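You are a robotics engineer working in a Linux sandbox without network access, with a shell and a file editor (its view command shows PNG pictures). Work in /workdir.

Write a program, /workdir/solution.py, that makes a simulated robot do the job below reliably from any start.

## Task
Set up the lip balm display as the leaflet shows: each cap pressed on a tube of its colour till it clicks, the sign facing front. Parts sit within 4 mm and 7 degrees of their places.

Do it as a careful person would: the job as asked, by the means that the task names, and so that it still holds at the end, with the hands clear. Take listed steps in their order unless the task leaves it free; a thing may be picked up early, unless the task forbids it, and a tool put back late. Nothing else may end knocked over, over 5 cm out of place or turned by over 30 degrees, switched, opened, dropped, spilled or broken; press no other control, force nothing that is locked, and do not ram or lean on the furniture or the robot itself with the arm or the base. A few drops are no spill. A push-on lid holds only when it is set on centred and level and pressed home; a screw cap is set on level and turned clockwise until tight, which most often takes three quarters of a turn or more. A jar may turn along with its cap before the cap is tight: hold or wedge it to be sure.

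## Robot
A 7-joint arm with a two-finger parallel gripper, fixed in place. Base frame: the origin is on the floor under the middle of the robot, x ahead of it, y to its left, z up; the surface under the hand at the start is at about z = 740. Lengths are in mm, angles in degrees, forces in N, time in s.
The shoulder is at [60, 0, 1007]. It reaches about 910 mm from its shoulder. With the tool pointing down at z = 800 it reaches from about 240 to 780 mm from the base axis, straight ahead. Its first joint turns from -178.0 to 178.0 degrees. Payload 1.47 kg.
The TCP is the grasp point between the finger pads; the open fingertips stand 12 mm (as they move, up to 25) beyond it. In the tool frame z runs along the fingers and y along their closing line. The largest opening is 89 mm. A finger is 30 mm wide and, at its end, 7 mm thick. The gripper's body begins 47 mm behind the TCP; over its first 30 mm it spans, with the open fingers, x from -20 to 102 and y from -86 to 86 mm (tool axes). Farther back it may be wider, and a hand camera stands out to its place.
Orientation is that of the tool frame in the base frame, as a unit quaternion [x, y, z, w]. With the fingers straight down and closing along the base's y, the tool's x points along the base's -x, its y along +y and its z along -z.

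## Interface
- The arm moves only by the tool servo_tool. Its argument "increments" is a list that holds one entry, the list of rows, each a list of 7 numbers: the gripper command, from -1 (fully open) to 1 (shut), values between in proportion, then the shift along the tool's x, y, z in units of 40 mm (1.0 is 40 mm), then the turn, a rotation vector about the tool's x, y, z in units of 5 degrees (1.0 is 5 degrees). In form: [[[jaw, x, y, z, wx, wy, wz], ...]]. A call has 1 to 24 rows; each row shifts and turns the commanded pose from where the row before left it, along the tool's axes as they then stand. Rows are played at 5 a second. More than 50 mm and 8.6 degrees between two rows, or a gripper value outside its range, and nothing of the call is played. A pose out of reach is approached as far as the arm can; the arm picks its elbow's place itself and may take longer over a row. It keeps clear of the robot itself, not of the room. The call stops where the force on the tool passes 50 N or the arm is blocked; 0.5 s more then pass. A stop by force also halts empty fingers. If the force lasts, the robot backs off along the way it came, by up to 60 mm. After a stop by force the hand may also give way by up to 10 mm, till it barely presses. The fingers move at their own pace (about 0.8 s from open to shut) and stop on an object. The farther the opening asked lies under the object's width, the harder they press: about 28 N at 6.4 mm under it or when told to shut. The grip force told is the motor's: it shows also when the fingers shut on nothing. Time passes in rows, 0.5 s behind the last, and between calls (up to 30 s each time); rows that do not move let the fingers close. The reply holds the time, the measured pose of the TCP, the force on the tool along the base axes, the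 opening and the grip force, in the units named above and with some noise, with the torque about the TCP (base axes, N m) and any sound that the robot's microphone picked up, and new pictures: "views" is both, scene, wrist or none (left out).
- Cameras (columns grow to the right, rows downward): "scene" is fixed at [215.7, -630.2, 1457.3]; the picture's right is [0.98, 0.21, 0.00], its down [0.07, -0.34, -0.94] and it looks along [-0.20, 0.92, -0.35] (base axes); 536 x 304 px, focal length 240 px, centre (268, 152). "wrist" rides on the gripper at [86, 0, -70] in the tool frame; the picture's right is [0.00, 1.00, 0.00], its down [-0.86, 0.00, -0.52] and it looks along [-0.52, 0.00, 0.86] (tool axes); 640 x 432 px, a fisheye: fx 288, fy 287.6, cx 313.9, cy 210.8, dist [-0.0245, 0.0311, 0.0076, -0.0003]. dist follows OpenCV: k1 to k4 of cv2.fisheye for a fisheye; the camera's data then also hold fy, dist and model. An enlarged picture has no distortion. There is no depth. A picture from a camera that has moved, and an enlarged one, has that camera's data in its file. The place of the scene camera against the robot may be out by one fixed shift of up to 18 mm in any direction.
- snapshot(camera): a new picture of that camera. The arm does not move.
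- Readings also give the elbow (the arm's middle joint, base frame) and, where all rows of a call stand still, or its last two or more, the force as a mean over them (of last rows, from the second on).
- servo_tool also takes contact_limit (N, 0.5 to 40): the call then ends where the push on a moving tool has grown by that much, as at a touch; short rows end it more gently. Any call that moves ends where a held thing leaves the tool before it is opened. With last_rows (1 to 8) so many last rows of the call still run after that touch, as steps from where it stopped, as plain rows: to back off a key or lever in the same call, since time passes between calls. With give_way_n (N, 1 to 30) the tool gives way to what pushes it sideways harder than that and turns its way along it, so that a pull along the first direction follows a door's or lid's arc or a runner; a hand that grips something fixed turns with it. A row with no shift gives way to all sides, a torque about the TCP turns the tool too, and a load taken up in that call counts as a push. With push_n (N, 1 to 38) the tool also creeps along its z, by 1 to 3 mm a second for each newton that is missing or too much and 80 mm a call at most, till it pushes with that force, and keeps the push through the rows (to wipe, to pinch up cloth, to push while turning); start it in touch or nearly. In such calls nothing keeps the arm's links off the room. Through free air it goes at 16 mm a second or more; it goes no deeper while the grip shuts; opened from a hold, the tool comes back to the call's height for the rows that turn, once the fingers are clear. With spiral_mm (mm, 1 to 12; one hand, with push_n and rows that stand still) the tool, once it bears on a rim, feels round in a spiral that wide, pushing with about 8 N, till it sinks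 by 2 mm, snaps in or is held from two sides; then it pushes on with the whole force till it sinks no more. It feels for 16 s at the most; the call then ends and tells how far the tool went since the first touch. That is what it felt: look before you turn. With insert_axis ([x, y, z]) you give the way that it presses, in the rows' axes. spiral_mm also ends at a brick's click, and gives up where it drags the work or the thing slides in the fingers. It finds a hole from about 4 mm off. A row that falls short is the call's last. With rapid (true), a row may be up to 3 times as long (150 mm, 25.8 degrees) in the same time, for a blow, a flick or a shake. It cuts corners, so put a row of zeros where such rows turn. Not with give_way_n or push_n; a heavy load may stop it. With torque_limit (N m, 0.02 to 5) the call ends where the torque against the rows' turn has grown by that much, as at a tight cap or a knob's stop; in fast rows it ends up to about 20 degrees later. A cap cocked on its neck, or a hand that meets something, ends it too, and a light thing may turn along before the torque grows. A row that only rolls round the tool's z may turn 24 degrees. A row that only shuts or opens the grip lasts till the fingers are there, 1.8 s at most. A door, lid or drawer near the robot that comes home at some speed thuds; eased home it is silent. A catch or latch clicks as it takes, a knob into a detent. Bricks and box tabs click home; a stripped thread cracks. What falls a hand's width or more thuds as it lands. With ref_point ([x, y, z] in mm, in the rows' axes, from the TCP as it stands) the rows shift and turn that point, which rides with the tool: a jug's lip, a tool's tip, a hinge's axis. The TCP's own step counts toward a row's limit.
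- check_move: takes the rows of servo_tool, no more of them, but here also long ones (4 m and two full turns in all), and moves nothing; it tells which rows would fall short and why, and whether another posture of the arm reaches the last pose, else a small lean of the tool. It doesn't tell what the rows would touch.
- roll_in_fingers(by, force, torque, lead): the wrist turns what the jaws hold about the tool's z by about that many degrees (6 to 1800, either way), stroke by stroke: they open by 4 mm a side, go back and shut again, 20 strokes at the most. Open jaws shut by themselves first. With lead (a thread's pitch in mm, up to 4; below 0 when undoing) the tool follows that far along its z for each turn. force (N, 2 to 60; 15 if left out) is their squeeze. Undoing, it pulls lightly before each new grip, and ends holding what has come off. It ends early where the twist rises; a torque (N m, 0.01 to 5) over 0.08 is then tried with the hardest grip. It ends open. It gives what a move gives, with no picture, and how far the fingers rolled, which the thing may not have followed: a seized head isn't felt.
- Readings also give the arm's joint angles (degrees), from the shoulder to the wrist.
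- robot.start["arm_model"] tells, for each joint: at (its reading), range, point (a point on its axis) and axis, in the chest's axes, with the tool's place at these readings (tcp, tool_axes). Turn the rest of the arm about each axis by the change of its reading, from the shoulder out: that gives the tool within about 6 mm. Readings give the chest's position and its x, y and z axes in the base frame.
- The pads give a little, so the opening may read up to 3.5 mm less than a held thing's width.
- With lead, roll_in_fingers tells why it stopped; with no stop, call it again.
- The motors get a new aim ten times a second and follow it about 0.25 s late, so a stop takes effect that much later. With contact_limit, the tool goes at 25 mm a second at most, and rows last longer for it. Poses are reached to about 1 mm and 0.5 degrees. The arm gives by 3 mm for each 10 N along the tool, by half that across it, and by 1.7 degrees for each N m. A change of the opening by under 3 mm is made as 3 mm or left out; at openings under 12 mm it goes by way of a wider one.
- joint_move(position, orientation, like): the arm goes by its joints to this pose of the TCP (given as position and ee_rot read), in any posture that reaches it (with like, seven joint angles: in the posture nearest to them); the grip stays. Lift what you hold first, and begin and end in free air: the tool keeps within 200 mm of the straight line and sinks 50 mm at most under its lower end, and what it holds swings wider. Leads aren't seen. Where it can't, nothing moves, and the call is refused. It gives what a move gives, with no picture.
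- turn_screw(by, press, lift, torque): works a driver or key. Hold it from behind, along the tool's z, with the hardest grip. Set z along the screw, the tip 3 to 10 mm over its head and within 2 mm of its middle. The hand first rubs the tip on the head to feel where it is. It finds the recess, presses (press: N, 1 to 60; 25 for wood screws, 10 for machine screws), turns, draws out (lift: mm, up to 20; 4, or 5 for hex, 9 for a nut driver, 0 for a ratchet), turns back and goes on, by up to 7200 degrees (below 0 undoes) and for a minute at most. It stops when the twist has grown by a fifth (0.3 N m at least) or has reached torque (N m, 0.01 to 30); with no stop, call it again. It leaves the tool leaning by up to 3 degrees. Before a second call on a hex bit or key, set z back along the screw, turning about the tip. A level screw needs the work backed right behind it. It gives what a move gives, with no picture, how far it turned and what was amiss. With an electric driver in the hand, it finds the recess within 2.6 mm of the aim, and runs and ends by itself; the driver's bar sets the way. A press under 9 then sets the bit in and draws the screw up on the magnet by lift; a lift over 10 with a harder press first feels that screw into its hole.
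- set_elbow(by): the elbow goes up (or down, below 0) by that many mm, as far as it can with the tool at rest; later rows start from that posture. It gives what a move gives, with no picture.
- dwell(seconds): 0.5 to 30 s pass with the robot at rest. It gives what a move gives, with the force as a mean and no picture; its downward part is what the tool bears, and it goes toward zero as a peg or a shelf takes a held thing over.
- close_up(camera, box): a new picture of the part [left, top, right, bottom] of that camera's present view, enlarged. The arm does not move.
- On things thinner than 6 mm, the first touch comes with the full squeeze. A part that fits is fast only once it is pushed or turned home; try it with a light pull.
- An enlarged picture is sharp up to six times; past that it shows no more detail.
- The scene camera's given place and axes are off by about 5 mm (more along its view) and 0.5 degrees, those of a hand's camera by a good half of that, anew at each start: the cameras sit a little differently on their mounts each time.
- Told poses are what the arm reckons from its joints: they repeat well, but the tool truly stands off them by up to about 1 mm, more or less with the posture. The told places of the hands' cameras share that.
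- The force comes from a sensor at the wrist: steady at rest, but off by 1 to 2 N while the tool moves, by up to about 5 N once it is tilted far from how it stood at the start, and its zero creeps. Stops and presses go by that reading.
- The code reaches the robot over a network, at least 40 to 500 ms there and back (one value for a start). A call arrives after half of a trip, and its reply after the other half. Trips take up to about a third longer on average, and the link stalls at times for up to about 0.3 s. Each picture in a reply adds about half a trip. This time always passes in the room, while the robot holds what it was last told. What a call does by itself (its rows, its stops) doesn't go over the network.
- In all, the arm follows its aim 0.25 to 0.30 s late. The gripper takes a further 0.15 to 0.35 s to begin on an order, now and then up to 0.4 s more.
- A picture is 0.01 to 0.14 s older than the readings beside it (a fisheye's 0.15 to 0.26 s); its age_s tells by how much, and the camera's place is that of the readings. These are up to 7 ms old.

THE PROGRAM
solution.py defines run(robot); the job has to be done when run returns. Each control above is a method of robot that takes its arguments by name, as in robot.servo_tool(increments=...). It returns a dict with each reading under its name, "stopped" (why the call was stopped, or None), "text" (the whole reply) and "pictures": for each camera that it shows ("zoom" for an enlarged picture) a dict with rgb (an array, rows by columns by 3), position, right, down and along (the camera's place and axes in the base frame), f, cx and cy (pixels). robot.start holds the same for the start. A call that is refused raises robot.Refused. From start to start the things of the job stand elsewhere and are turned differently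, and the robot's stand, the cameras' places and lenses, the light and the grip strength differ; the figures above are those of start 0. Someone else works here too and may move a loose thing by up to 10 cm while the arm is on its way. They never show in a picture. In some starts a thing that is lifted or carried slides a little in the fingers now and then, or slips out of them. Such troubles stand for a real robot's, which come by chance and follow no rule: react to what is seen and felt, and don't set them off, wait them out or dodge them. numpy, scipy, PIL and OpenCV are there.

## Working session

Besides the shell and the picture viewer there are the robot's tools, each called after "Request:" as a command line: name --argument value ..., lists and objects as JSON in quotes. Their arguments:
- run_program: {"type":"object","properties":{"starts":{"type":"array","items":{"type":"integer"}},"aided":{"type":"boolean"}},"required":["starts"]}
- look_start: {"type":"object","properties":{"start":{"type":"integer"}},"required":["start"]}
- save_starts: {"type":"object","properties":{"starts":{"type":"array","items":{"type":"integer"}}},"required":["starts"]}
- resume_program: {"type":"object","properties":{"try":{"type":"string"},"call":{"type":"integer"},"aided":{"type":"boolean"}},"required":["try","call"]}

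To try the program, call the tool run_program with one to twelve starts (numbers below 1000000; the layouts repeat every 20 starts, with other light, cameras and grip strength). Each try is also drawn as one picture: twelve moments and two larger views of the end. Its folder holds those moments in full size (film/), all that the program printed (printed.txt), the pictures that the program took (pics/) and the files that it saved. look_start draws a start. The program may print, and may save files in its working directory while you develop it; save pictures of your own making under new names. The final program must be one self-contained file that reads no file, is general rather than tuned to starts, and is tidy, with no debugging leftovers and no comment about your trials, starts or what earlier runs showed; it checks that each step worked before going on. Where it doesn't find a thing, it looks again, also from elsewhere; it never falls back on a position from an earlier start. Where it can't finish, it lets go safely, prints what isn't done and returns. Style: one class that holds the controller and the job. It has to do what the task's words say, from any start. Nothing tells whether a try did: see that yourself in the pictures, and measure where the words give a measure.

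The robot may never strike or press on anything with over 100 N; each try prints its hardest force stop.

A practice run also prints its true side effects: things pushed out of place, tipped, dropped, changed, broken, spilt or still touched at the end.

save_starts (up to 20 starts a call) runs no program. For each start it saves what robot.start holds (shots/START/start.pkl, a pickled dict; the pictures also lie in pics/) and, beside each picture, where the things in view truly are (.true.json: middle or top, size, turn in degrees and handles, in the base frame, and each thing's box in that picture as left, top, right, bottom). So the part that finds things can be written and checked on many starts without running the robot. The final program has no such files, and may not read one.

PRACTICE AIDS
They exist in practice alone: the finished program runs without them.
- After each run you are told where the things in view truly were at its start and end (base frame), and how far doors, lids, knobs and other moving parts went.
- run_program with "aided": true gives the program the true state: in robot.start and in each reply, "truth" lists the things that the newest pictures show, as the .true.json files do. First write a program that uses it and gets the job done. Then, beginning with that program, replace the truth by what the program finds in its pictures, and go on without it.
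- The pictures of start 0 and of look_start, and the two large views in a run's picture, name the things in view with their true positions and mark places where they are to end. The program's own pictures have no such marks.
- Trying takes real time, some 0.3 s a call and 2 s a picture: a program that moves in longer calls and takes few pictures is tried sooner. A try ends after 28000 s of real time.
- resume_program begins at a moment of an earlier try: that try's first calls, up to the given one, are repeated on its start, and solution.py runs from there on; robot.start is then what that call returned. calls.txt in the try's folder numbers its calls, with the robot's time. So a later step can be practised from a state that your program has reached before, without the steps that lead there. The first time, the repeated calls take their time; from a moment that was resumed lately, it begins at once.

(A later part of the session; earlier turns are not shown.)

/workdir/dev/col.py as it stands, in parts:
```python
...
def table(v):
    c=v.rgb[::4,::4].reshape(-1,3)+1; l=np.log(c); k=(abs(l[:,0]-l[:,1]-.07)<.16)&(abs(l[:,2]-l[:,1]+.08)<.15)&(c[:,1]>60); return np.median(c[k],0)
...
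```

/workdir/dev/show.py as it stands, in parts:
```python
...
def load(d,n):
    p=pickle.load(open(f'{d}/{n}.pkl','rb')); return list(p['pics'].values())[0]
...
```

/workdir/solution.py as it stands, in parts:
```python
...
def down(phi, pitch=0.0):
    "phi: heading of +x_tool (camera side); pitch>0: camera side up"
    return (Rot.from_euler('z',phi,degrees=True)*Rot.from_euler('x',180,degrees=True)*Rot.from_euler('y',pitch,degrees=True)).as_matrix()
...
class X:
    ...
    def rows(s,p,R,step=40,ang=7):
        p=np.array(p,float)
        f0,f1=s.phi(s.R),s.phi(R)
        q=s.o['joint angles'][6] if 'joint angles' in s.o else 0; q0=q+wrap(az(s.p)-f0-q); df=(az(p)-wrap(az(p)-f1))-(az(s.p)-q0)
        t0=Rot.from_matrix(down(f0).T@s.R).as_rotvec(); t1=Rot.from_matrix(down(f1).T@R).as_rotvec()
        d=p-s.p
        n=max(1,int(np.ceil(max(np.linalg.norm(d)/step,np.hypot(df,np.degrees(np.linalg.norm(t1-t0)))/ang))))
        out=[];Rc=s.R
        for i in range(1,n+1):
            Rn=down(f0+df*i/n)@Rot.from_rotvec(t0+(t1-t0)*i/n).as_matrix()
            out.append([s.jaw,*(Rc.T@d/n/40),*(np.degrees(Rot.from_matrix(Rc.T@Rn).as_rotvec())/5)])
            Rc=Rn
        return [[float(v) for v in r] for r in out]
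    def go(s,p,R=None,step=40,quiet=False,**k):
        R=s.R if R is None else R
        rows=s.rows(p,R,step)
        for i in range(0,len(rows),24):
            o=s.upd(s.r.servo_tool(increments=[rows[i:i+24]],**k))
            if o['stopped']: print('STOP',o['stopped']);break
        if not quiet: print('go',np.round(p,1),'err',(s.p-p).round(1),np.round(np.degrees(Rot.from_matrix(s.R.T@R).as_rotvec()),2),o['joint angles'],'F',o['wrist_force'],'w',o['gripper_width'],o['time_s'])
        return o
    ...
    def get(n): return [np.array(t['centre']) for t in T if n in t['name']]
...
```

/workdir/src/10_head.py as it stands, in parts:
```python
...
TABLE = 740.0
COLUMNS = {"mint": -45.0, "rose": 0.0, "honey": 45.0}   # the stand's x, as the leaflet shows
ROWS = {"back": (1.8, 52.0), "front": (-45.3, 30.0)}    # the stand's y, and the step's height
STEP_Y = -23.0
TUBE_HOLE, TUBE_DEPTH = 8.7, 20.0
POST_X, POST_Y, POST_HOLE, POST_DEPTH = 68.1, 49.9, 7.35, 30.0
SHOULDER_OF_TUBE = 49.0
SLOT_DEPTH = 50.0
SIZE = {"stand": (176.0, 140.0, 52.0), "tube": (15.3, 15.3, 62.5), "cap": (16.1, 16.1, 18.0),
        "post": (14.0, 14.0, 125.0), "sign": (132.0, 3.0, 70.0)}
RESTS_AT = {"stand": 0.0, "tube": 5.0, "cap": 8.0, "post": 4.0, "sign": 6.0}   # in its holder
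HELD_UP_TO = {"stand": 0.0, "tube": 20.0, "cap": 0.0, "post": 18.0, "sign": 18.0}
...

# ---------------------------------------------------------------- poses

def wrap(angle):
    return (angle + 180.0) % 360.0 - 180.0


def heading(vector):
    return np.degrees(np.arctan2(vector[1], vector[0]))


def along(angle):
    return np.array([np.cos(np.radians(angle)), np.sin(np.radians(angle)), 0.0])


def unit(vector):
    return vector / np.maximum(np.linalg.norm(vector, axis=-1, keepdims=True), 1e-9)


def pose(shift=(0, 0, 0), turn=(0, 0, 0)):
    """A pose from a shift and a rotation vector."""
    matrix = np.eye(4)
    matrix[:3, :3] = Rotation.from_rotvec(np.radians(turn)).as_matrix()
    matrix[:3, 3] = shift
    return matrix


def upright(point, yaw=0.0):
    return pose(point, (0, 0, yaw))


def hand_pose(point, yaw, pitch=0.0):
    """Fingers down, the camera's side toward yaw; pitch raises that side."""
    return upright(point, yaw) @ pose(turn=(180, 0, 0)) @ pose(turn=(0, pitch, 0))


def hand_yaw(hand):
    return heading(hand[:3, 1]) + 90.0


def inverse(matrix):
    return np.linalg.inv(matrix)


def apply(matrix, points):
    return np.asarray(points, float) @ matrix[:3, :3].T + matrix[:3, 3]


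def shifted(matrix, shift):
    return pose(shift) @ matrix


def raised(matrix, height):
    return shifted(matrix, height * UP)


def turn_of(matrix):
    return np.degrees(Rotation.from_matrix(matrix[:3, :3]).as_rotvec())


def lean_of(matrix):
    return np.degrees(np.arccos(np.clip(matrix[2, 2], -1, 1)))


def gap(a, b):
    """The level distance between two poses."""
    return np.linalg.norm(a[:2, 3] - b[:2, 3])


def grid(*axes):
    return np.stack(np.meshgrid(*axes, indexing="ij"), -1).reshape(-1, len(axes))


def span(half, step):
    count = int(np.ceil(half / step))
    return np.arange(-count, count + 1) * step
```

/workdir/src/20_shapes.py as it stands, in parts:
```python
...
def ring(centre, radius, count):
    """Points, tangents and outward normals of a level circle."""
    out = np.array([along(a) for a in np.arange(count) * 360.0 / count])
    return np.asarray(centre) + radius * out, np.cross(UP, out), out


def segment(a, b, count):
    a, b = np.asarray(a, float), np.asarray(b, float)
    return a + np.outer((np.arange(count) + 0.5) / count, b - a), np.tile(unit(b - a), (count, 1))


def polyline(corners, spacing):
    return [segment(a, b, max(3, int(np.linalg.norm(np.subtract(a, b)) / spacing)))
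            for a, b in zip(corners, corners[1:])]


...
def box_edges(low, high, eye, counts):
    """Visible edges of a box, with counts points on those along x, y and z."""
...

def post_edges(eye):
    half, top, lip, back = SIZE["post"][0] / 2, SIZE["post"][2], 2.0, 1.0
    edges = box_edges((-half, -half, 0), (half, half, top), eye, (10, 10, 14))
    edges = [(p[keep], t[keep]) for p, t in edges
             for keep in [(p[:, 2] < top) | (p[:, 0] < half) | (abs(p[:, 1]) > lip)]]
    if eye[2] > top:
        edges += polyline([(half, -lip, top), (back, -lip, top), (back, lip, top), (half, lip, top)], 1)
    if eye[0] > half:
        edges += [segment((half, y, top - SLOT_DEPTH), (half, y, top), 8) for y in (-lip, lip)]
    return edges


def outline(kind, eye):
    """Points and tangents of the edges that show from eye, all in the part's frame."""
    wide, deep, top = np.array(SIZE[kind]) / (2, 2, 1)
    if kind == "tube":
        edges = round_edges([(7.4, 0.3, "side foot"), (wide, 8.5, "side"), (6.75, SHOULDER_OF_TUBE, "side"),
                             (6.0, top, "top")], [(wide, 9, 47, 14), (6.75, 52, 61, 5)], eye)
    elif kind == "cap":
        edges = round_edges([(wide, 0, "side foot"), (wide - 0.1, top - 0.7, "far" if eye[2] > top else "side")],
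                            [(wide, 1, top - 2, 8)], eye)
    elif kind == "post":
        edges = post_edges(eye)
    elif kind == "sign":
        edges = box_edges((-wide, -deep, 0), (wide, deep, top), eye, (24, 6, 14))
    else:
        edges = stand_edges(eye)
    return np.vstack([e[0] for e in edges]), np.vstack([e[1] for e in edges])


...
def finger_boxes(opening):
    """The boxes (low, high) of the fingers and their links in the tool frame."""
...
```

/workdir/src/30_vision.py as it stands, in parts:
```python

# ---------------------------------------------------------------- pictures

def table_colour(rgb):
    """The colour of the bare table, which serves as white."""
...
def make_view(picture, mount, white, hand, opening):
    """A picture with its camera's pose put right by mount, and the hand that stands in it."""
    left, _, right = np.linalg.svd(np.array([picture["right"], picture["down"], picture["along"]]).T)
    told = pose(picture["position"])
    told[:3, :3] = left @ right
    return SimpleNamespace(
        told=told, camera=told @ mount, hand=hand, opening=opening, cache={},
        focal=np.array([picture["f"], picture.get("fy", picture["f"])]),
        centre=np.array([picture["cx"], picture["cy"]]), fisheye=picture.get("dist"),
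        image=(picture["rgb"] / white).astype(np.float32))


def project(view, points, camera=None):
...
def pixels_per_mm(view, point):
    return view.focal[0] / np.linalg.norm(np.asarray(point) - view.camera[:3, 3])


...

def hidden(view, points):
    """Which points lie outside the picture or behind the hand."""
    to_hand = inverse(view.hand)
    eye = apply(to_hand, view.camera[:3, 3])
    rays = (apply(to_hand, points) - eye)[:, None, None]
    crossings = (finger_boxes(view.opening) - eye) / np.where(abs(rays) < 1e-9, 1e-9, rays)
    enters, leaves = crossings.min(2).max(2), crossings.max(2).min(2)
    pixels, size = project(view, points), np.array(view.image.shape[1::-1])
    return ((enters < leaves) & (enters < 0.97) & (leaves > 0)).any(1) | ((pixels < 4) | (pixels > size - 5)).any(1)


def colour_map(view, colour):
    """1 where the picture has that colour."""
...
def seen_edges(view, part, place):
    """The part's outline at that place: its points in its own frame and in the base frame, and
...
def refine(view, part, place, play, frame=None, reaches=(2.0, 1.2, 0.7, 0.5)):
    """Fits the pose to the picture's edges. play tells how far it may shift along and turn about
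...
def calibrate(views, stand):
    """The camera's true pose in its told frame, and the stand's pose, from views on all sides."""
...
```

```bash
cd /workdir && python - <<'EOF'
p='src/20_shapes.py'; s=open(p).read()
a=s.index('def post_edges'); b=s.index('def outline')
s=s[:a]+'''def post_edges(eye):
    half, top, lip, back = 6.82, SIZE["post"][2] - 0.2, 2.2, 1.0
    edges = [(points, tangents) for points, tangents in box_edges((-half, -half, 0), (half, half, top), eye, (10, 10, 14))
             if points[0, 2] < top]
    if eye[2] > top:
        corners = [(back, lip), (half, lip), (half, half), (-half, half)]
        corners += [(x, -y) for x, y in corners[::-1]] + corners[:1]
        edges += polyline([(x, y, top) for x, y in corners], 1.3)
    if eye[0] > half:
        edges += [segment((half, y, top - SLOT_DEPTH), (half, y, top), 8) for y in (-lip, lip)]
    return edges


'''+s[b:]
open(p,'w').write(s)

p='src/10_head.py'; s=open(p).read()
a=s.index('RESTS_AT'); b=s.index('# ---------------------------------------------------------------- poses')
s=s[:a]+'''RESTS = {"tube": [(5, 16), (0, 0)], "cap": [(8, 0), (0, 0)], "post": [(4, 16), (0, 0)],
         "sign": [(6, 13)]}   # over the table: (the foot's height, how much of it a holder hides)
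HOLDERS = {"tube": (28, 28, 20), "cap": (24, 24, 9), "post": (30, 30, 18), "sign": (78, 16, 18)}   # round a part
SINKS = {"tube": TUBE_DEPTH, "cap": SIZE["tube"][2] - SHOULDER_OF_TUBE, "post": POST_DEPTH, "sign": SLOT_DEPTH}
TURNS = {"tube": 15, "cap": 15, "post": 90, "sign": 180}   # steps of yaw at which it can be gripped
GRIPS = {"tube": (45, 15), "cap": (11, 19.5), "post": (108, 13), "sign": (59, 13)}   # (its z, the tool's z)
LYING_GRIPS = {"tube": (34, 25), "cap": (17.5, 1), "post": (100, 90)}   # its z at the fingertips
WIDTHS = {"tube": 15.2, "cap": 17.1, "post": 14.1, "sign": 2.8}   # as the jaws read them

# The robot
SHOULDER = np.array([60.0, 0.0, 1007.0])
ARM_LENGTH = 642.0   # shoulder to wrist, not quite stretched
WRIST_BEHIND, WRIST_ASIDE = 246.8, 76.0   # from the TCP
WRIST_ROLL = 140.0
FINGERTIP, FINGER_HALF = 25.0, 15.5   # beyond the TCP at small openings; half a finger's width
FULL_OPENING, OPEN = 89.0, 30.0
GIVE = 0.3   # mm per N
UP = np.array([0.0, 0.0, 1.0])


'''+s[b:]
open(p,'w').write(s)
EOF
cat > src/40_plan.py <<'EOF'


# ---------------------------------------------------------------- reach, clearance and grips

def azimuth(place):
    return heading(place[:3, 3] - SHOULDER)


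def wrist_roll(hand):
    return wrap(azimuth(hand) - hand_yaw(hand))


def overreach(hand):
    """By how much the arm is too short for this pose."""
    x, y, z = (hand[:3, 3] - SHOULDER) @ hand[:3, :3]
    return np.hypot(z - WRIST_BEHIND, np.hypot(x, y) - WRIST_ASIDE) - ARM_LENGTH


def within_reach(hand):
    for _ in range(5):
        hand = shifted(hand, -max(overreach(hand), 0) * along(azimuth(hand)))
    return hand


def hand_points(opening):
    """Points all through the fingers, the gripper's body and the camera's bracket."""
    boxes = [(low, high, 7) for low, high in finger_boxes(opening)[:-1]]
    boxes += [((-22, -66, -77), (104, 66, -47), 14), ((-48, -66, -160), (104, 66, -77), 20)]
    return np.vstack([grid(*[np.linspace(a, b, int((b - a) / step) + 2) for a, b in zip(low, high)])
                      for low, high, step in boxes])


HAND = hand_points(OPEN)


def box_of(part):
    """The part's box: (pose, low, high)."""
    wide, deep, top = np.array(SIZE[part.kind]) / (2, 2, 1)
    return part.pose, np.array([-wide, -deep, 0]), np.array([wide, deep, top])


def corners_of(box):
    return apply(box[0], grid(*zip(box[1], box[2])))


def distance(points, box):
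    local = apply(inverse(box[0]), points)
    return np.linalg.norm(local - np.clip(local, box[1], box[2]), axis=-1)


def strain(hand, boxes):
    """How awkward a pose of the hand is among these obstacles; infinite if it can't be taken."""
    if overreach(hand) > 0 or abs(wrist_roll(hand)) > WRIST_ROLL:
        return np.inf
    points = apply(hand, HAND)
    clear = min([distance(points, box).min() for box in boxes if distance(hand[:3, 3], box) < 210], default=99)
    if clear < 1 or points[:, 2].min() < TABLE + 1:
        return np.inf
    return ((wrist_roll(hand) / 130) ** 2 + (max(14 - clear, 0) / 4) ** 2 + (180 - lean_of(hand)) / 20
            + max(overreach(hand) + 12, 0) / 8)


def lying(part):
    return lean_of(part.pose) > 45


def grips(part):
    """The ways to take the part: (the hand's pose, the part's pose in the hand)."""
    if lying(part):
        support = apply(part.pose, (0, 0, 0))[2] - SIZE[part.kind][0] / 2
        for turn, pitch, at in zip((0, 180), (-10, 62), LYING_GRIPS[part.kind]):
            tips = apply(part.pose, (0, 0, at))
            tips[2] = support + 2.2 + FINGER_HALF * abs(np.sin(np.radians(pitch)))
            hand = hand_pose(tips, heading(part.pose[:3, 2]) + turn, pitch) @ pose((0, 0, -FINGERTIP))
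            yield hand, inverse(hand) @ part.pose
        return
    height, depth = GRIPS[part.kind]
    is_sign = part.kind == "sign"
    for yaw, pitch, aside, lean in grid(np.arange(0, 360, TURNS[part.kind]), (0, 12, 24),
                                        (0, -20, 20) if is_sign else (0,), (0, 3.5, -3.5) if is_sign else (0,)):
        back = FINGER_HALF * np.tan(np.radians(pitch)) * (part.kind == "cap")
        grip = hand_pose((aside, 0, height), yaw, pitch) @ pose((0, 0, -depth - back))
        yield upright(part.pose[:3, 3], heading(part.pose[:3, 0])) @ pose(turn=(lean, 0, 0)) @ grip, inverse(grip)


def all_turns(kind, place):
    """The poses that count as this place."""
    return [place @ upright((0, 0, 0), a) for a in (range(0, 360, 15) if kind in ("tube", "cap") else [0])]
EOF
cat >> src/30_vision.py <<'EOF'


def on_level(view, pixel, level):
    """The point at that height which shows at a pixel of the fisheye's picture."""
    offset = (np.asarray(pixel) - view.centre) / view.focal
    angle = bent = np.linalg.norm(offset)
    for _ in range(5):
        angle = bent / (1 + sum(k * angle ** (2 * i + 2) for i, k in enumerate(view.fisheye)))
    ray = view.camera[:3, :3] @ np.append(unit(offset) * np.sin(angle), np.cos(angle))
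    return view.camera[:3, 3] + ray * (level - view.camera[2, 3]) / min(ray[2], -0.05)


def blobs(view, colour, least, most):
    """The patches of that colour within the arm's reach and of a size (mm) between least and most,
    as points a little over the table."""
    _, _, stats, middles = cv2.connectedComponentsWithStats(colour_map(view, colour).astype(np.uint8))
    spots = [(on_level(view, middle, TABLE + 30), np.sqrt(stat[4])) for stat, middle in zip(stats[1:], middles[1:])
             if stat[4] > 8]
    return [spot for spot, size in spots
            if least < size / pixels_per_mm(view, spot) < most and 150 < np.linalg.norm((spot - SHOULDER)[:2]) < 840]
EOF
cat > src/50_job.py <<'EOF'


# ---------------------------------------------------------------- the controller and the job

def new_part(kind, colour=None, place=None, sunk=0):
    return SimpleNamespace(kind=kind, colour=colour, pose=place, sunk=sunk)


def leaflet_steps():
    """The steps in their order; a step's seat is its part's place in the stand's frame."""
    steps = []
    for row, (y, level) in ROWS.items():
        for kind, z in (("tube", level - TUBE_DEPTH), ("cap", level - TUBE_DEPTH + SHOULDER_OF_TUBE)):
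            steps += [(f"{colour} {kind} of the {row} row", kind, colour, upright((x, y, z)))
                      for colour, x in COLUMNS.items()]
    foot = SIZE["stand"][2] - POST_DEPTH
    steps += [("left post", "post", None, upright((-POST_X, POST_Y, foot))),
              ("right post", "post", None, upright((POST_X, POST_Y, foot), 180)),
              ("sign", "sign", None, upright((0, POST_Y, foot + SIZE["post"][2] - SLOT_DEPTH)))]
    return [SimpleNamespace(name=name, kind=kind, colour=colour, seat=seat, done=False)
            for name, kind, colour, seat in steps]


class DisplayJob:
    """A step that goes wrong raises RuntimeError, and is tried again after a new look round."""

    def __init__(self, robot):
        self.robot = robot
        self.steps = leaflet_steps()
        self.stand = new_part("stand")
        self.loose, self.holders = [], []
        self.held = self.hold = None   # the part in the fingers, and its pose in the tool frame
        self.heard = ""
        self.read(robot.start)
        self.aim, self.jaws = self.hand, self.opening
        self.mount, self.white = np.eye(4), None
        self.lens = self.overview()

    # ------------------------------------------------------------ the arm

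    def read(self, reply):
        self.hand = pose(reply["position"])
        self.hand[:3, :3] = Rotation.from_quat(reply["ee_rot"]).as_matrix()
        self.opening, self.roll = reply["gripper_width"], reply["joint angles"][6]
        self.force = np.array(reply["wrist_force"])
        self.heard += str(reply.get("heard") or "")

    def play(self, aims, **options):
        """Takes the tool through these poses; tells whether it was stopped on the way."""
        for first in range(0, len(aims), 24):
            rows = []
            for aim in aims[first:first + 24]:
                change, self.aim = inverse(self.aim) @ aim, aim
                rows.append([1 - 2 * min(self.jaws / FULL_OPENING, 1), *change[:3, 3] / 40, *turn_of(change) / 5])
            reply = self.robot.servo_tool(increments=[np.array(rows).tolist()], **options)
            self.read(reply)
            lag = inverse(self.aim) @ self.hand
            if reply["stopped"] or "push_n" in options or np.linalg.norm(lag[:3, 3]) > 2:
                self.aim = self.hand
            else:
                self.aim = self.aim @ pose(0.3 * lag[:3, 3], 0.3 * turn_of(lag))
            if reply["stopped"]:
                return True
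        return False

    def path(self, goal, step):
        """Poses from the present aim to goal, turning the way round that the wrist allows."""
        ends = (self.aim, goal)
        rolls = (self.roll + wrap(wrist_roll(self.aim) - self.roll), wrist_roll(goal))
        yaws = [azimuth(end) - roll for end, roll in zip(ends, rolls)]
        start, stop = [np.r_[end[:3, 3], yaw, turn_of(inverse(hand_pose((0, 0, 0), yaw)) @ end)]
                       for end, yaw in zip(ends, yaws)]
        way = stop - start
        count = int(max(np.linalg.norm(way[:3]) / step, (abs(way[3]) + np.linalg.norm(way[4:])) / 7.5)) + 1
        return [within_reach(hand_pose(at[:3], at[3]) @ pose(turn=at[4:]))
                for at in np.linspace(start, stop, count + 1)[1:]]

    def move(self, goal, step=35.0):
        """Through free air."""
        aims = self.path(goal, step)
        if self.play(aims + aims[-1:]) or np.linalg.norm((self.hand - aims[-1])[:3, 3]) > 8:
            raise RuntimeError("the move was cut short")

    def feel_to(self, goal, step=2.0, limit=5.0):
        """Slowly, up to a touch; tells whether there was one."""
        return self.play(self.path(goal, step), contact_limit=limit)

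    def set_jaws(self, opening):
        self.jaws = opening
        self.play([self.aim] * 3)

    def overhead(self, hand):
        """That pose, raised till the hand and its load pass over everything."""
        points = apply(hand, HAND)
        if self.held:
            points = np.vstack([points, corners_of((hand @ self.hold, *box_of(self.held)[1:]))])
        tops = [corners_of(box)[:, 2].max() for box in self.obstacles()] + [TABLE + SIZE["post"][2] + 5]
        return raised(hand, max(max(tops) + 15 - points[:, 2].min(), 0))

    def travel(self, goal):
        """Up, across and down."""
        above, start = self.overhead(goal), self.overhead(self.aim)
        if start[2, 3] > self.aim[2, 3] + 1:
            self.move(start, 25)
        self.move(above)
        if above[2, 3] > goal[2, 3] + 1:
            self.move(goal, 20)

    def obstacles(self, but=None):
        """The boxes of all that stands on the table, but for the parts at that pose."""
        parts = self.loose + [self.seated(step) for step in self.steps if step.done]
        boxes = self.holders + [box_of(part) for part in parts if but is None or gap(part.pose, but) > 8]
        if self.stand.pose is not None:
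            place, low, high = box_of(self.stand)
            boxes += [(place, low, (high[0], high[1], ROWS["front"][1])), (place, (low[0], STEP_Y, 0), high)]
        return boxes

    # ------------------------------------------------------------ the camera

    def overview(self):
        picture = self.robot.snapshot(camera="wrist")["pictures"]["wrist"]
        white = table_colour(picture["rgb"]) if self.white is None else self.white
        return make_view(picture, self.mount, white, self.hand, self.opening)

    def close_up(self, points, margin):
        """An enlarged picture of these points, with a margin (mm) round them."""
        points = np.atleast_2d(points)
        camera = self.hand @ inverse(self.lens.hand) @ self.lens.told @ self.mount
        pixels = project(self.lens, points, camera)
        pads = self.lens.focal[0] * np.arctan(margin / np.linalg.norm(points - camera[:3, 3], axis=1))[:, None]
        low, high = (pixels - pads).min(0), (pixels + pads).max(0)
        size = np.array(self.lens.image.shape[1::-1])
        half = min(max((high - low).max() / 2, 45), 200)
        middle = np.clip((low + high) / 2, half, size - half)
        box = np.r_[middle - half, middle + half].astype(int).tolist()
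        picture = self.robot.close_up(camera="wrist", box=box)["pictures"]["zoom"]
        return make_view(picture, self.mount, self.white, self.hand, self.opening)

    def viewpoint(self, point, yaw, distance, pitch):
        """The hand's pose that has the point in the middle of the picture."""
        hand = hand_pose((0, 0, 0), yaw, pitch)
        eye = hand @ inverse(self.lens.hand) @ self.lens.told
        return shifted(hand, point - apply(eye, (0, 0, distance)))

    def stations(self, middle):
        """Goes to one viewpoint after another round that azimuth, with an overview from each."""
        for turn, radius, pitch in ((0, 330, 30), (22, 300, 14), (-22, 330, 30), (-15, 300, 14), (20, 380, 40),
                                    (50, 330, 28), (-50, 330, 28)):
            self.travel(hand_pose(SHOULDER + radius * along(middle + turn) + 73 * UP, middle + turn, pitch))
            yield self.overview()

    # ------------------------------------------------------------ finding things

    def unwind(self):
        """Turns the camera outward, with the elbow up."""
        self.jaws = OPEN
        self.move(raised(self.aim, max(1090 - self.aim[2, 3], 0)))
        self.move(hand_pose(SHOULDER + 380 * along(azimuth(self.aim)) + 73 * UP, azimuth(self.aim)))
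        self.read(self.robot.set_elbow(by=200))
        self.aim = self.hand

    def find_stand(self):
        for view in self.stations(azimuth(self.hand if self.stand.pose is None else self.stand.pose)):
            if self.white is None:
                self.white = table_colour(view.rgb)
            for spot in blobs(view, "brown", 60, 220):
                places = [upright((*spot[:2], TABLE), yaw) for yaw in range(0, 360, 6)]
                place, quality = locate(view, self.stand, places, grid(span(48, 4), span(48, 4), [0]), 4,
                                        (10, 10, 0.01, 0.01, 0.01, 5))
                if quality > 0.7:
                    self.stand.pose = upright((*place[:2, 3], TABLE), heading(place[:3, 0]))
                    return
        raise RuntimeError("the stand is not in sight")

    def calibrate_camera(self):
        middle, views = self.stand.pose[:3, 3] + 20 * UP, []
        for roll, distance, pitch in ((-120, 270, 0), (-40, 230, 0), (40, 250, 25), (120, 230, 0)):
            self.travel(self.viewpoint(middle, azimuth(self.stand.pose) - roll, distance, pitch))
            views.append(self.close_up(middle, 115))
        result = calibrate(views, self.stand)
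        if result is None:
            raise RuntimeError("the views of the stand don't agree")
        self.mount, self.stand.pose = result

    def seated(self, step):
        return new_part(step.kind, step.colour, self.stand.pose @ step.seat, SINKS[step.kind] * (step.kind != "cap"))

    def missing(self, kind, colour):
        """Whether fewer such parts are known than are still needed."""
        def count(things):
            return sum((thing.kind, thing.colour) == (kind, colour) for thing in things)
        return count(self.loose) < count(step for step in self.steps if not step.done)

    def recognise(self, view, kind, colour, spot, radius, step, yaws=None, fallen=False):
        """The best (part, quality) of that kind at rest within radius of the spot."""
        shifts = grid(span(radius, step), span(radius, step), [0]) + (*spot[:2], 0)
        for other in self.loose:
            shifts = shifts[distance(shifts + apply(other.pose, (0, 0, 9))[2] * UP, box_of(other)) > 5]
        wide, _, top = SIZE[kind]
        if fallen:
            flat = pose((-top / 2, 0, wide / 2), (0, 90, 0))
            rests = [(level, 0, flat) for level in ((0, 8) if kind == "cap" else (0,))]
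        else:
            rests = [(level, sunk, np.eye(4)) for level, sunk in RESTS[kind]]
        if yaws is None:
            yaws = [0] if kind in ("tube", "cap") and not fallen else range(0, 360, 12)
        best = (None, 0.0)
        for level, sunk, tilt in rests if len(shifts) else []:
            part, lean = new_part(kind, colour, sunk=sunk), 1.5 if sunk else 0.01
            leans = [pose(turn=(a, 0, 0)) for a in ((-4, 4) if kind == "sign" else (0,))]
            places = [upright((0, 0, TABLE + level), yaw) @ turn @ tilt for yaw in yaws for turn in leans]
            part.pose, quality = locate(view, part, places, shifts, step, (4, 4, 0.01, lean, lean, 6))
            best = max(best, (part, quality), key=lambda fit: fit[1])
        return best

    def take_stock(self):
        """Finds the loose parts, from one viewpoint after another till none is missing."""
        self.loose = []
        wanted = [(kind, colour, colour, 5, 45, 24) for kind in ("tube", "cap") for colour in COLUMNS]
        wanted += [("sign", None, "mint", 22, 110, 60), ("post", None, "wood", 18, 150, 80)]
        for overview in self.stations(azimuth(self.stand.pose)):
            views = []
            for fallen in (False, True):
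                for kind, colour, shade, least, most, radius in wanted:
                    spots = blobs(overview, shade, least, most)
                    signs = [part.pose for part in self.loose if part.kind == "sign"] + [self.stand.pose]
                    for spot in sorted(spots, key=lambda spot: gap(pose(spot), signs[0])):
                        while self.missing(kind, colour) and not (fallen and kind == "sign"):
                            if kind in ("tube", "cap") and any(distance(spot, box) < 8 for box in self.obstacles()
                                                               if box[2][2] > 25):
                                break
                            rim = ring(spot, radius + 15, 8)[0]
                            view = next((view for view in views if inside(view, rim).all()), None)
                            if view is None:
                                view = self.close_up(spot, 115)
                                views.append(view)
                            part, quality = self.recognise(view, kind, colour, spot, radius, 2.5, fallen=fallen)
                            if quality < 0.7:
                                break
                            self.loose.append(part)
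            if not any(self.missing(kind, colour) for kind, colour, *_ in wanted):
                break
        self.holders += [(upright((*part.pose[:2, 3], TABLE), heading(part.pose[:3, 0])),
                          np.multiply(HOLDERS[part.kind], (-1, -1, 0)), HOLDERS[part.kind])
                         for part in self.loose if part.pose[2, 3] > TABLE + 2 and not lying(part)]

    def sight(self, part, radius):
        """Looks at a loose part again and puts its pose right."""
        view = self.close_up(corners_of(box_of(part)), radius + 8)
        middle = apply(part.pose, (0, 0, SIZE[part.kind][2] / 2 * lying(part)))
        if lying(part):
            yaws = heading(part.pose[:3, 2]) + span(12, 6)
        else:
            yaws = heading(part.pose[:3, 0]) + {"post": grid(range(0, 360, 90), span(6, 6)).sum(1),
                                                "sign": span(4, 2)}.get(part.kind, np.zeros(1))
        self.loose = [other for other in self.loose if other is not part]
        found, quality = self.recognise(view, part.kind, part.colour, middle, radius, 1.5, yaws, lying(part))
        if quality < 0.6:
            raise RuntimeError(f"the {part.kind} is not where it was")
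        part.pose, part.sunk = found.pose, found.sunk
        self.loose.append(part)

    # ------------------------------------------------------------ handling

    def easiest(self, places, hold):
        """(strain, place) of the place where a part, held so, is easiest to set."""
        return min(((strain(place @ inverse(hold), self.obstacles(place)), place) for place in places),
                   key=lambda choice: choice[0])

    def choose_grip(self, part, places):
        """The easiest (hand's pose, hold) that takes the part and also sets it at one of the places."""
        boxes, best = self.obstacles(part.pose), (np.inf, None)
        options = [(strain(hand, boxes) + (abs(hold[0, 3]) / 100) ** 2, hand, hold) for hand, hold in grips(part)]
        for cost, hand, hold in sorted(options, key=lambda option: option[0]):
            if cost >= best[0] or best[1] and len(places) > 1:
                break
            best = min(best, (cost + self.easiest(places, hold)[0], (hand, hold)), key=lambda option: option[0])
        if best[1] is None:
            raise RuntimeError(f"the {part.kind} can't be gripped where it is")
        return best[1]

    def pick(self, part, places):
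        self.jaws = OPEN
        hand, hold = self.choose_grip(part, places)
        self.travel(self.overhead(hand))
        self.sight(part, 24)
        for _ in range(3):
            hand, hold = self.choose_grip(part, places)
            hover = raised(hand, corners_of(box_of(part))[:, 2].max() + 16 - apply(hand, HAND)[:, 2].min())
            if np.linalg.norm(turn_of(inverse(hand) @ self.aim)) > 20:
                self.travel(self.overhead(hand))
            self.move(hover, 20)
            before = part.pose
            self.sight(part, 10)
            hand, hold = min(grips(part), key=lambda grip: np.linalg.norm((grip[0] - hand) * (100, 100, 100, 1)))
            if gap(before, part.pose) < 6 and self.easiest(places, hold)[0] < np.inf:
                break
        self.move(raised(hand, self.aim[2, 3] - hand[2, 3] - 8), 10)
        if self.feel_to(hand, 4) and self.hand[2, 3] > hand[2, 3] + 2:
            raise RuntimeError(f"the fingers met something on the way to the {part.kind}")
        self.set_jaws(0)
        if abs(self.opening - WIDTHS[part.kind]) > 2:
            raise RuntimeError(f"the fingers missed the {part.kind}")
        self.loose = [other for other in self.loose if other is not part]
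        self.held, self.hold = part, pose(((inverse(self.hand) @ hand)[:3, 3]) * (1, 0, 1)) @ hold
        self.move(raised(self.aim, part.sunk + 8), 5)
        part.sunk = 0

    def release(self):
        """Opens the fingers and draws them up clear of the part."""
        part, self.held = self.held, None
        self.set_jaws(OPEN)
        top = corners_of((self.hand @ self.hold, *box_of(part)[1:]))[:, 2].max()
        self.move(raised(self.aim, top + 16 - apply(self.hand, HAND)[:, 2].min()), 8)

    def measure_hold(self, view):
        """Finds how the part sits in the fingers."""
        if abs(self.opening - WIDTHS[self.held.kind]) > 2:
            raise RuntimeError(f"the {self.held.kind} has left the fingers")
        pads = view.hand @ pose((0, 0, GRIPS[self.held.kind][1]))
        place, quality = refine(view, self.held, view.hand @ self.hold, (1.5, 0.5, 0.1, 0.4, 0.3, 0.4), pads,
                                (1.5, 1.0, 0.6, 0.5))
        self.hold = inverse(view.hand) @ place
        return quality

    def measure_stand(self, view):
        place, quality = locate(view, self.stand, [self.stand.pose], grid(span(4, 1), span(4, 1), [0]), 1,
                                (2, 2, 0.01, 0.01, 0.01, 0.3), count=1)
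        if quality < 0.4:
            raise RuntimeError("the stand is not where it was")
        self.stand.pose = place

    def measure_seated(self, view, step):
        """The pose of the step's part in the stand, or None if it isn't there."""
        part = self.seated(step)
        place, quality = locate(view, part, [part.pose], grid(span(3, 1), span(3, 1), [0]), 1,
                                (2, 2, 0.01, 0.5, 0.5, 2), count=2)
        return place if quality > 0.6 else None

    def aim_at(self, step, seat):
        """Looks at the held part and its seat in one picture; gives the hand's pose that seats it."""
        part = self.held
        rim = seat[:3, 3] + SINKS[part.kind] * UP
        points = np.vstack([corners_of((self.hand @ self.hold, *box_of(part)[1:])), ring(rim, 25, 8)[0]])
        view = self.close_up(points[points[:, 2] < rim[2] + 110], 8)
        self.measure_hold(view)
        if part.kind == "cap":
            tube = self.measure_seated(view, self.steps[self.steps.index(step) - len(COLUMNS)])
            if tube is None:
                raise RuntimeError("the tube is not in its hole")
            target = apply(tube, (0, 0, SIZE["tube"][2] - 3))
        else:
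            self.measure_stand(view)
            target = (self.stand.pose @ step.seat)[:3, 3]
        return shifted(seat, (target - seat[:3, 3]) * (1, 1, 0)) @ inverse(self.hold)

    def spiral(self):
        self.play([self.aim] * 5, push_n=8, spiral_mm=3, insert_axis=(-self.hand[2, :3]).tolist())

    def set_in(self, step):
        """Sets the held part into its seat and lets go of it."""
        depth = SINKS[step.kind]
        seat = self.easiest(all_turns(step.kind, self.seated(step).pose), self.hold)[1]
        goal = seat @ inverse(self.hold)
        self.travel(raised(goal, depth + 20))
        for _ in range(3):
            goal = self.aim_at(step, seat)
            self.move(raised(goal, depth + 4), 8)
            self.feel_to(raised(goal, -3))
            if self.hand[2, 3] - goal[2, 3] > 4:
                self.spiral()
                self.feel_to(raised(self.aim, goal[2, 3] - 3 - self.aim[2, 3]))
            if self.hand[2, 3] - goal[2, 3] < 4:
                return self.release()
            self.move(raised(self.aim, goal[2, 3] + depth + 20 - self.aim[2, 3]), 8)
        raise RuntimeError(f"the {step.kind} won't go in")

    def press_cap(self, step, place):
        """Presses the cap home with the shut fingertips."""
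        top = place[:3, 3] + SIZE["cap"][2] * UP
        touch = hand_pose(top + FINGERTIP * UP, hand_yaw(self.hand))
        self.move(raised(touch, 16))
        self.set_jaws(4)
        for force in (18, 24, 30):
            self.move(raised(touch, 5), 5)
            self.feel_to(raised(touch, -GIVE * force - 3), 1, force)
            if "snap" in self.heard:
                break
        self.move(raised(touch, 20), 8)
        self.set_jaws(OPEN)

    def inspect(self, step):
        """The part's pose in its seat, seen from above, or None if it isn't there."""
        part = self.seated(step)
        view = self.close_up(corners_of(box_of(part)), 15)
        return self.measure_seated(view, step)

    def fetch(self, step):
        parts = [part for part in self.loose if (part.kind, part.colour) == (step.kind, step.colour)]
        if not parts:
            raise RuntimeError(f"no {step.kind} is in sight")
        part = min(parts, key=lambda part: (lying(part), np.linalg.norm(part.pose[:3, 3] - SHOULDER)))
        self.pick(part, all_turns(step.kind, self.seated(step).pose))

    def do_step(self, step):
        self.fetch(step)
        self.heard = ""
        self.set_in(step)
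        place = self.inspect(step)
        if place is None:
            raise RuntimeError(f"the {step.kind} is not in its place")
        if step.kind == "cap" and "snap" not in self.heard:
            self.press_cap(step, place)
            if "snap" not in self.heard:
                raise RuntimeError("the cap did not click")
        step.done = True

    def run(self):
        self.unwind()
        self.find_stand()
        self.calibrate_camera()
        self.take_stock()
        for step in self.steps:
            try:
                self.do_step(step)
            except RuntimeError as setback:
                print(f"{step.name}: {setback}")
                if self.held:
                    return
                self.set_jaws(OPEN)
                self.take_stock()
        self.travel(raised(self.overhead(self.aim), 40))


def run(robot):
    DisplayJob(robot).run()
EOF
python - <<'EOF'
p='/workdir/src/30_vision.py'; s=open(p).read()
s=s.replace('''        image=(picture["rgb"] / white).astype(np.float32))''','''        rgb=picture["rgb"], image=(picture["rgb"] / white).astype(np.float32))''')
s=s.replace('''def hidden(view, points):''','''def inside(view, points):
    pixels = project(view, points)
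    return ((pixels > 4) & (pixels < np.array(view.image.shape[1::-1]) - 5)).all(1)


def hidden(view, points):''')
s=s.replace('''    pixels, size = project(view, points), np.array(view.image.shape[1::-1])
    return ((enters < leaves) & (enters < 0.97) & (leaves > 0)).any(1) | ((pixels < 4) | (pixels > size - 5)).any(1)''','''    return ((enters < leaves) & (enters < 0.97) & (leaves > 0)).any(1) | ~inside(view, points)''')
open(p,'w').write(s)
EOF
cat > dev/hooks.py <<'EOF'


# ================================================================ development hooks
import pickle, time as _time
np.set_printoptions(precision=2, suppress=True, linewidth=200)
_LOG = open("log.txt", "w"); _S = SimpleNamespace(n=0, job=None, truth=[], t=0, depth=0, view=None)
def log(*a): print(f"[{_S.t:6.1f}]" + "  " * _S.depth, *a, file=_LOG, flush=True)
def desc(P): return "none" if P is None else f"{P[:3,3].round(1)} yaw {heading(P[:3,0]):.1f} lean {lean_of(P):.1f}"
class _Robot:
    def __init__(s, r): s.r = r; s.start = r.start; s.Refused = r.Refused; s.calls = 0
    def __getattr__(s, name):
        def call(**k):
            o = getattr(s.r, name)(**k); s.calls += 1; _S.t = o.get("time_s", _S.t)
            if o.get("truth"): _S.truth = o["truth"]
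            opts = {a: b for a, b in k.items() if a not in ("increments", "insert_axis")}
            if name == "servo_tool" and (o["stopped"] or opts or o.get("heard")):
                log("call", s.calls, opts, "p", o["position"], "F", o["wrist_force"], "w", o["gripper_width"], "q7", o["joint angles"][6], "|", (o["stopped"] or "")[:110], "|", o.get("heard") or "")
            return o
        return call
_make_view = make_view
def make_view(*a):
    v = _make_view(*a); _S.n += 1; v.n = _S.n; v.truth = _S.truth
    d = {k: x for k, x in vars(v).items() if k not in ("image", "cache", "rgb")}
    d["png"] = cv2.imencode(".jpg", v.rgb[..., ::-1], [cv2.IMWRITE_JPEG_QUALITY, 96])[1]; d["white"] = a[2]
    pickle.dump(d, open(f"v{v.n:03d}.pkl", "wb")); return v
_FITS = []
_NAMES = {"tube": "lip balm", "cap": "balm cap", "post": "sign post", "sign": "display sign", "stand": "display stand"}
def _note(tag, view, part, P, q):
    c = apply(P, (0, 0, SIZE[part.kind][2] / 2)); T = [t for t in view.truth if _NAMES[part.kind] in t["name"]]; e = ""
    if T and q > 0.3:
        t = min(T, key=lambda t: np.linalg.norm(c - t["centre"])); e = f"err {(c - t['centre']).round(1)} tilt {t['tilt']} yaw {t['yaw']}"
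    log(tag, f"v{view.n}", part.kind, part.colour or "", desc(P), f"q {q:.2f}", e)
    _FITS.append((tag, view.n, part.kind, part.colour, part.sunk, P, q)); pickle.dump(_FITS, open("fits.pkl", "wb"))
_locate = locate
def locate(view, part, *a, **k):
    P, q = _locate(view, part, *a, **k); _note("loc", view, part, P, q); return P, q
def _trace(name):
    f = getattr(DisplayJob, name)
    def g(self, *a, **k):
        log(">", name, *[getattr(x, "name", None) or getattr(x, "kind", "") for x in a], "call", self.robot.calls); _S.depth += 1
        try: return f(self, *a, **k)
        except RuntimeError as e: log("!!", e); raise
        finally: _S.depth -= 1
    setattr(DisplayJob, name, g)
for _n in ("find_stand calibrate_camera take_stock do_step pick set_in press_cap inspect release spiral stand_up put_down recover").split():
    if hasattr(DisplayJob, _n): _trace(_n)
_mh = DisplayJob.measure_hold
def measure_hold(self, view, *a, **k):
    before = self.hold; q = _mh(self, view, *a, **k); _note("hold", view, self.held, view.hand @ self.hold, q or 0)
    log("   hold", before[:3, 3], "->", self.hold[:3, 3], "turn", turn_of(self.hold @ inverse(before))); return q
DisplayJob.measure_hold = measure_hold
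_cc = DisplayJob.calibrate_camera
def calibrate_camera(self):
    _cc(self); log("mount", self.mount[:3, 3], turn_of(self.mount), desc(self.stand.pose))
DisplayJob.calibrate_camera = calibrate_camera
_run = run
def run(robot):
    t = _time.process_time()
    try: _run(_Robot(robot))
    finally: log("end cpu", round(_time.process_time() - t))
EOF
cat > build.sh <<'EOF'
#!/bin/bash
cd /workdir
cat src/*.py > solution.py
if [ "$1" != final ]; then cat dev/hooks.py >> solution.py; fi
python -c "import solution" && rm -rf __pycache__ && wc -l solution.py
EOF
chmod +x build.sh && ./build.sh
cat > dev/lib.py <<'EOF'
import pickle,glob,time,sys,os
for f in sorted(glob.glob('/workdir/src/*.py')): exec(compile(open(f).read(),f,'exec'))
np.set_printoptions(precision=2,suppress=True,linewidth=200)
def Part(kind,colour=None,pose=None,sunk=0): return SimpleNamespace(kind=kind,colour=colour,pose=pose,sunk=sunk)
def raw(d,n): return pickle.load(open(f'{d}/{n}.pkl','rb'))
def getview(d,n,mount=np.eye(4),white=None):
    r=raw(d,n); pic=list(r['pics'].values())[0]; H=pose(r['p']); H[:3,:3]=r['R']
    if white is None: white=table_colour(pic['rgb'])
    return make_view(pic,mount,white,H,r['o']['gripper_width'])
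def rundir(s): return s if '/' in str(s) else sorted(glob.glob(f'/workdir/runs/*_start{s}'))[-1]
def lv(d,n):
    r=raw(rundir(d),f'v{int(n):03d}'); rgb=cv2.imdecode(r.pop('png'),1)[...,::-1]
    return SimpleNamespace(**r,rgb=rgb,image=(rgb/r['white']).astype(np.float32),cache={})
def draw(view,items,im=None):
    im=np.clip(view.image[...,::-1]*150,0,255).astype(np.uint8).copy() if im is None else im
    for part,place in items:
        _,P,_=seen_edges(view,part,place); h=hidden(view,P)
        for a,k in zip(project(view,P),h):
            if abs(a).max()<5000: cv2.circle(im,tuple(np.round(a*8).astype(int)),8,(255,128,0) if k else (0,0,255),-1,cv2.LINE_AA,shift=3)
    return im
def sheet(ims,k=3,size=640,name='/workdir/dev/out.png'):
    ims=[cv2.copyMakeBorder(i,0,max(0,640-i.shape[0]),0,max(0,640-i.shape[1]),0) for i in ims]
    ims=[cv2.resize(i,(size,size),interpolation=cv2.INTER_AREA) for i in ims]
    k=min(k,len(ims))
    while len(ims)%k: ims.append(ims[0]*0)
    cv2.imwrite(name,np.vstack([np.hstack(ims[i:i+k]) for i in range(0,len(ims),k)]))
def desc(P): return f'{P[:3,3].round(2)} yaw {heading(P[:3,0]):.2f} lean {lean_of(P):.2f}'
EOF
cat > dev/v.py <<'EOF'
# usage: v.py START:n,n,n [START:n ...] [size]   -> dev/out.png with the fits drawn
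exec(open('/workdir/dev/lib.py').read())
ims=[];size=500
for a in sys.argv[1:]:
    if ':' not in a: size=int(a); continue
    s,ns=a.split(':'); F=raw(rundir(s),'fits')
    for n in ns.split(','):
        v=lv(s,n); im=draw(v,[(Part(k,c,sunk=su),P) for tag,m,k,c,su,P,q in F if m==int(n) and q>0.35])
        cv2.putText(im,f'{s[-8:]}:{n}',(8,24),0,0.8,(0,255,255),2); ims.append(im)
sheet(ims,3 if len(ims)!=4 else 2,size)
EOF
```

```text
1079 solution.py
```

Request:
run_program --starts '[0]' --aided true

```text
start 0: the program ran to its end; ended at 515 s after 330 calls; force stops 0; side effects: balm tube is still touched; picture: runs/011_start0/film.png
truly, at the start (base frame, mm): display stand middle [365.0, 326.0, 766.0], turned -143.0 degrees; mint lip balm middle [205.0, 370.0, 776.0], turned -90.0 degrees; rose lip balm middle [140.0, 349.0, 776.0], turned -65.0 degrees; honey lip balm middle [190.0, 436.0, 776.0], turned -40.0 degrees; mint lip balm middle [180.0, 326.0, 776.0], turned -15.0 degrees; rose lip balm middle [230.0, 413.0, 776.0], turned 10.0 degrees; honey lip balm middle [165.0, 392.0, 776.0], turned 35.0 degrees; sign post middle [543.0, 265.0, 806.0], turned -42.0 degrees; sign post middle [588.0, 225.0, 806.0], turned -132.0 degrees; display sign middle [590.0, 272.0, 781.0], turned -42.0 degrees; balm cap middle [385.0, 122.0, 757.0], turned 131.0 degrees; balm cap middle [490.0, 154.0, 757.0], turned 131.0 degrees; balm cap middle [452.0, 121.0, 757.0], turned 131.0 degrees; balm cap middle [460.0, 188.0, 757.0], turned 131.0 degrees; balm cap middle [420.0, 170.0, 757.0], turned -45.0 degrees; balm cap middle [400.0, 91.0, 757.0], turned 29.0 degrees
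truly, at the end (base frame, mm): display stand middle [365.0, 326.0, 766.0], turned -143.0 degrees; mint lip balm middle [373.0, 390.0, 822.0], turned -35.0 degrees; rose lip balm middle [366.0, 325.0, 803.0], turned -87.0 degrees; honey lip balm middle [190.0, 436.0, 776.0], turned -40.0 degrees; mint lip balm middle [402.0, 352.0, 803.0], turned 25.0 degrees; rose lip balm middle [230.0, 413.0, 776.0], turned 10.0 degrees; honey lip balm middle [330.0, 298.0, 803.0], turned -27.0 degrees; sign post middle [543.0, 265.0, 806.0], turned -42.0 degrees; sign post middle [588.0, 225.0, 806.0], turned -132.0 degrees; display sign middle [590.0, 272.0, 781.0], turned -42.0 degrees; balm cap middle [381.0, 124.0, 757.0], turned 132.0 degrees; balm cap middle [449.0, 123.0, 757.0], turned 132.0 degrees; balm cap middle [366.0, 325.0, 830.0], turned -76.0 degrees; balm cap middle [330.0, 298.0, 830.0], turned 126.0 degrees; pouring block middle [185.0, 381.0, 750.0], turned -30.0 degrees; sign holder middle [576.0, 257.0, 749.0], turned -42.0 degrees
mint cap of the back row: the fingers met something on the way to the cap
rose cap of the back row: the move was cut short
honey cap of the back row: the move was cut short
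mint tube of the front row: the stand is not where it was
```

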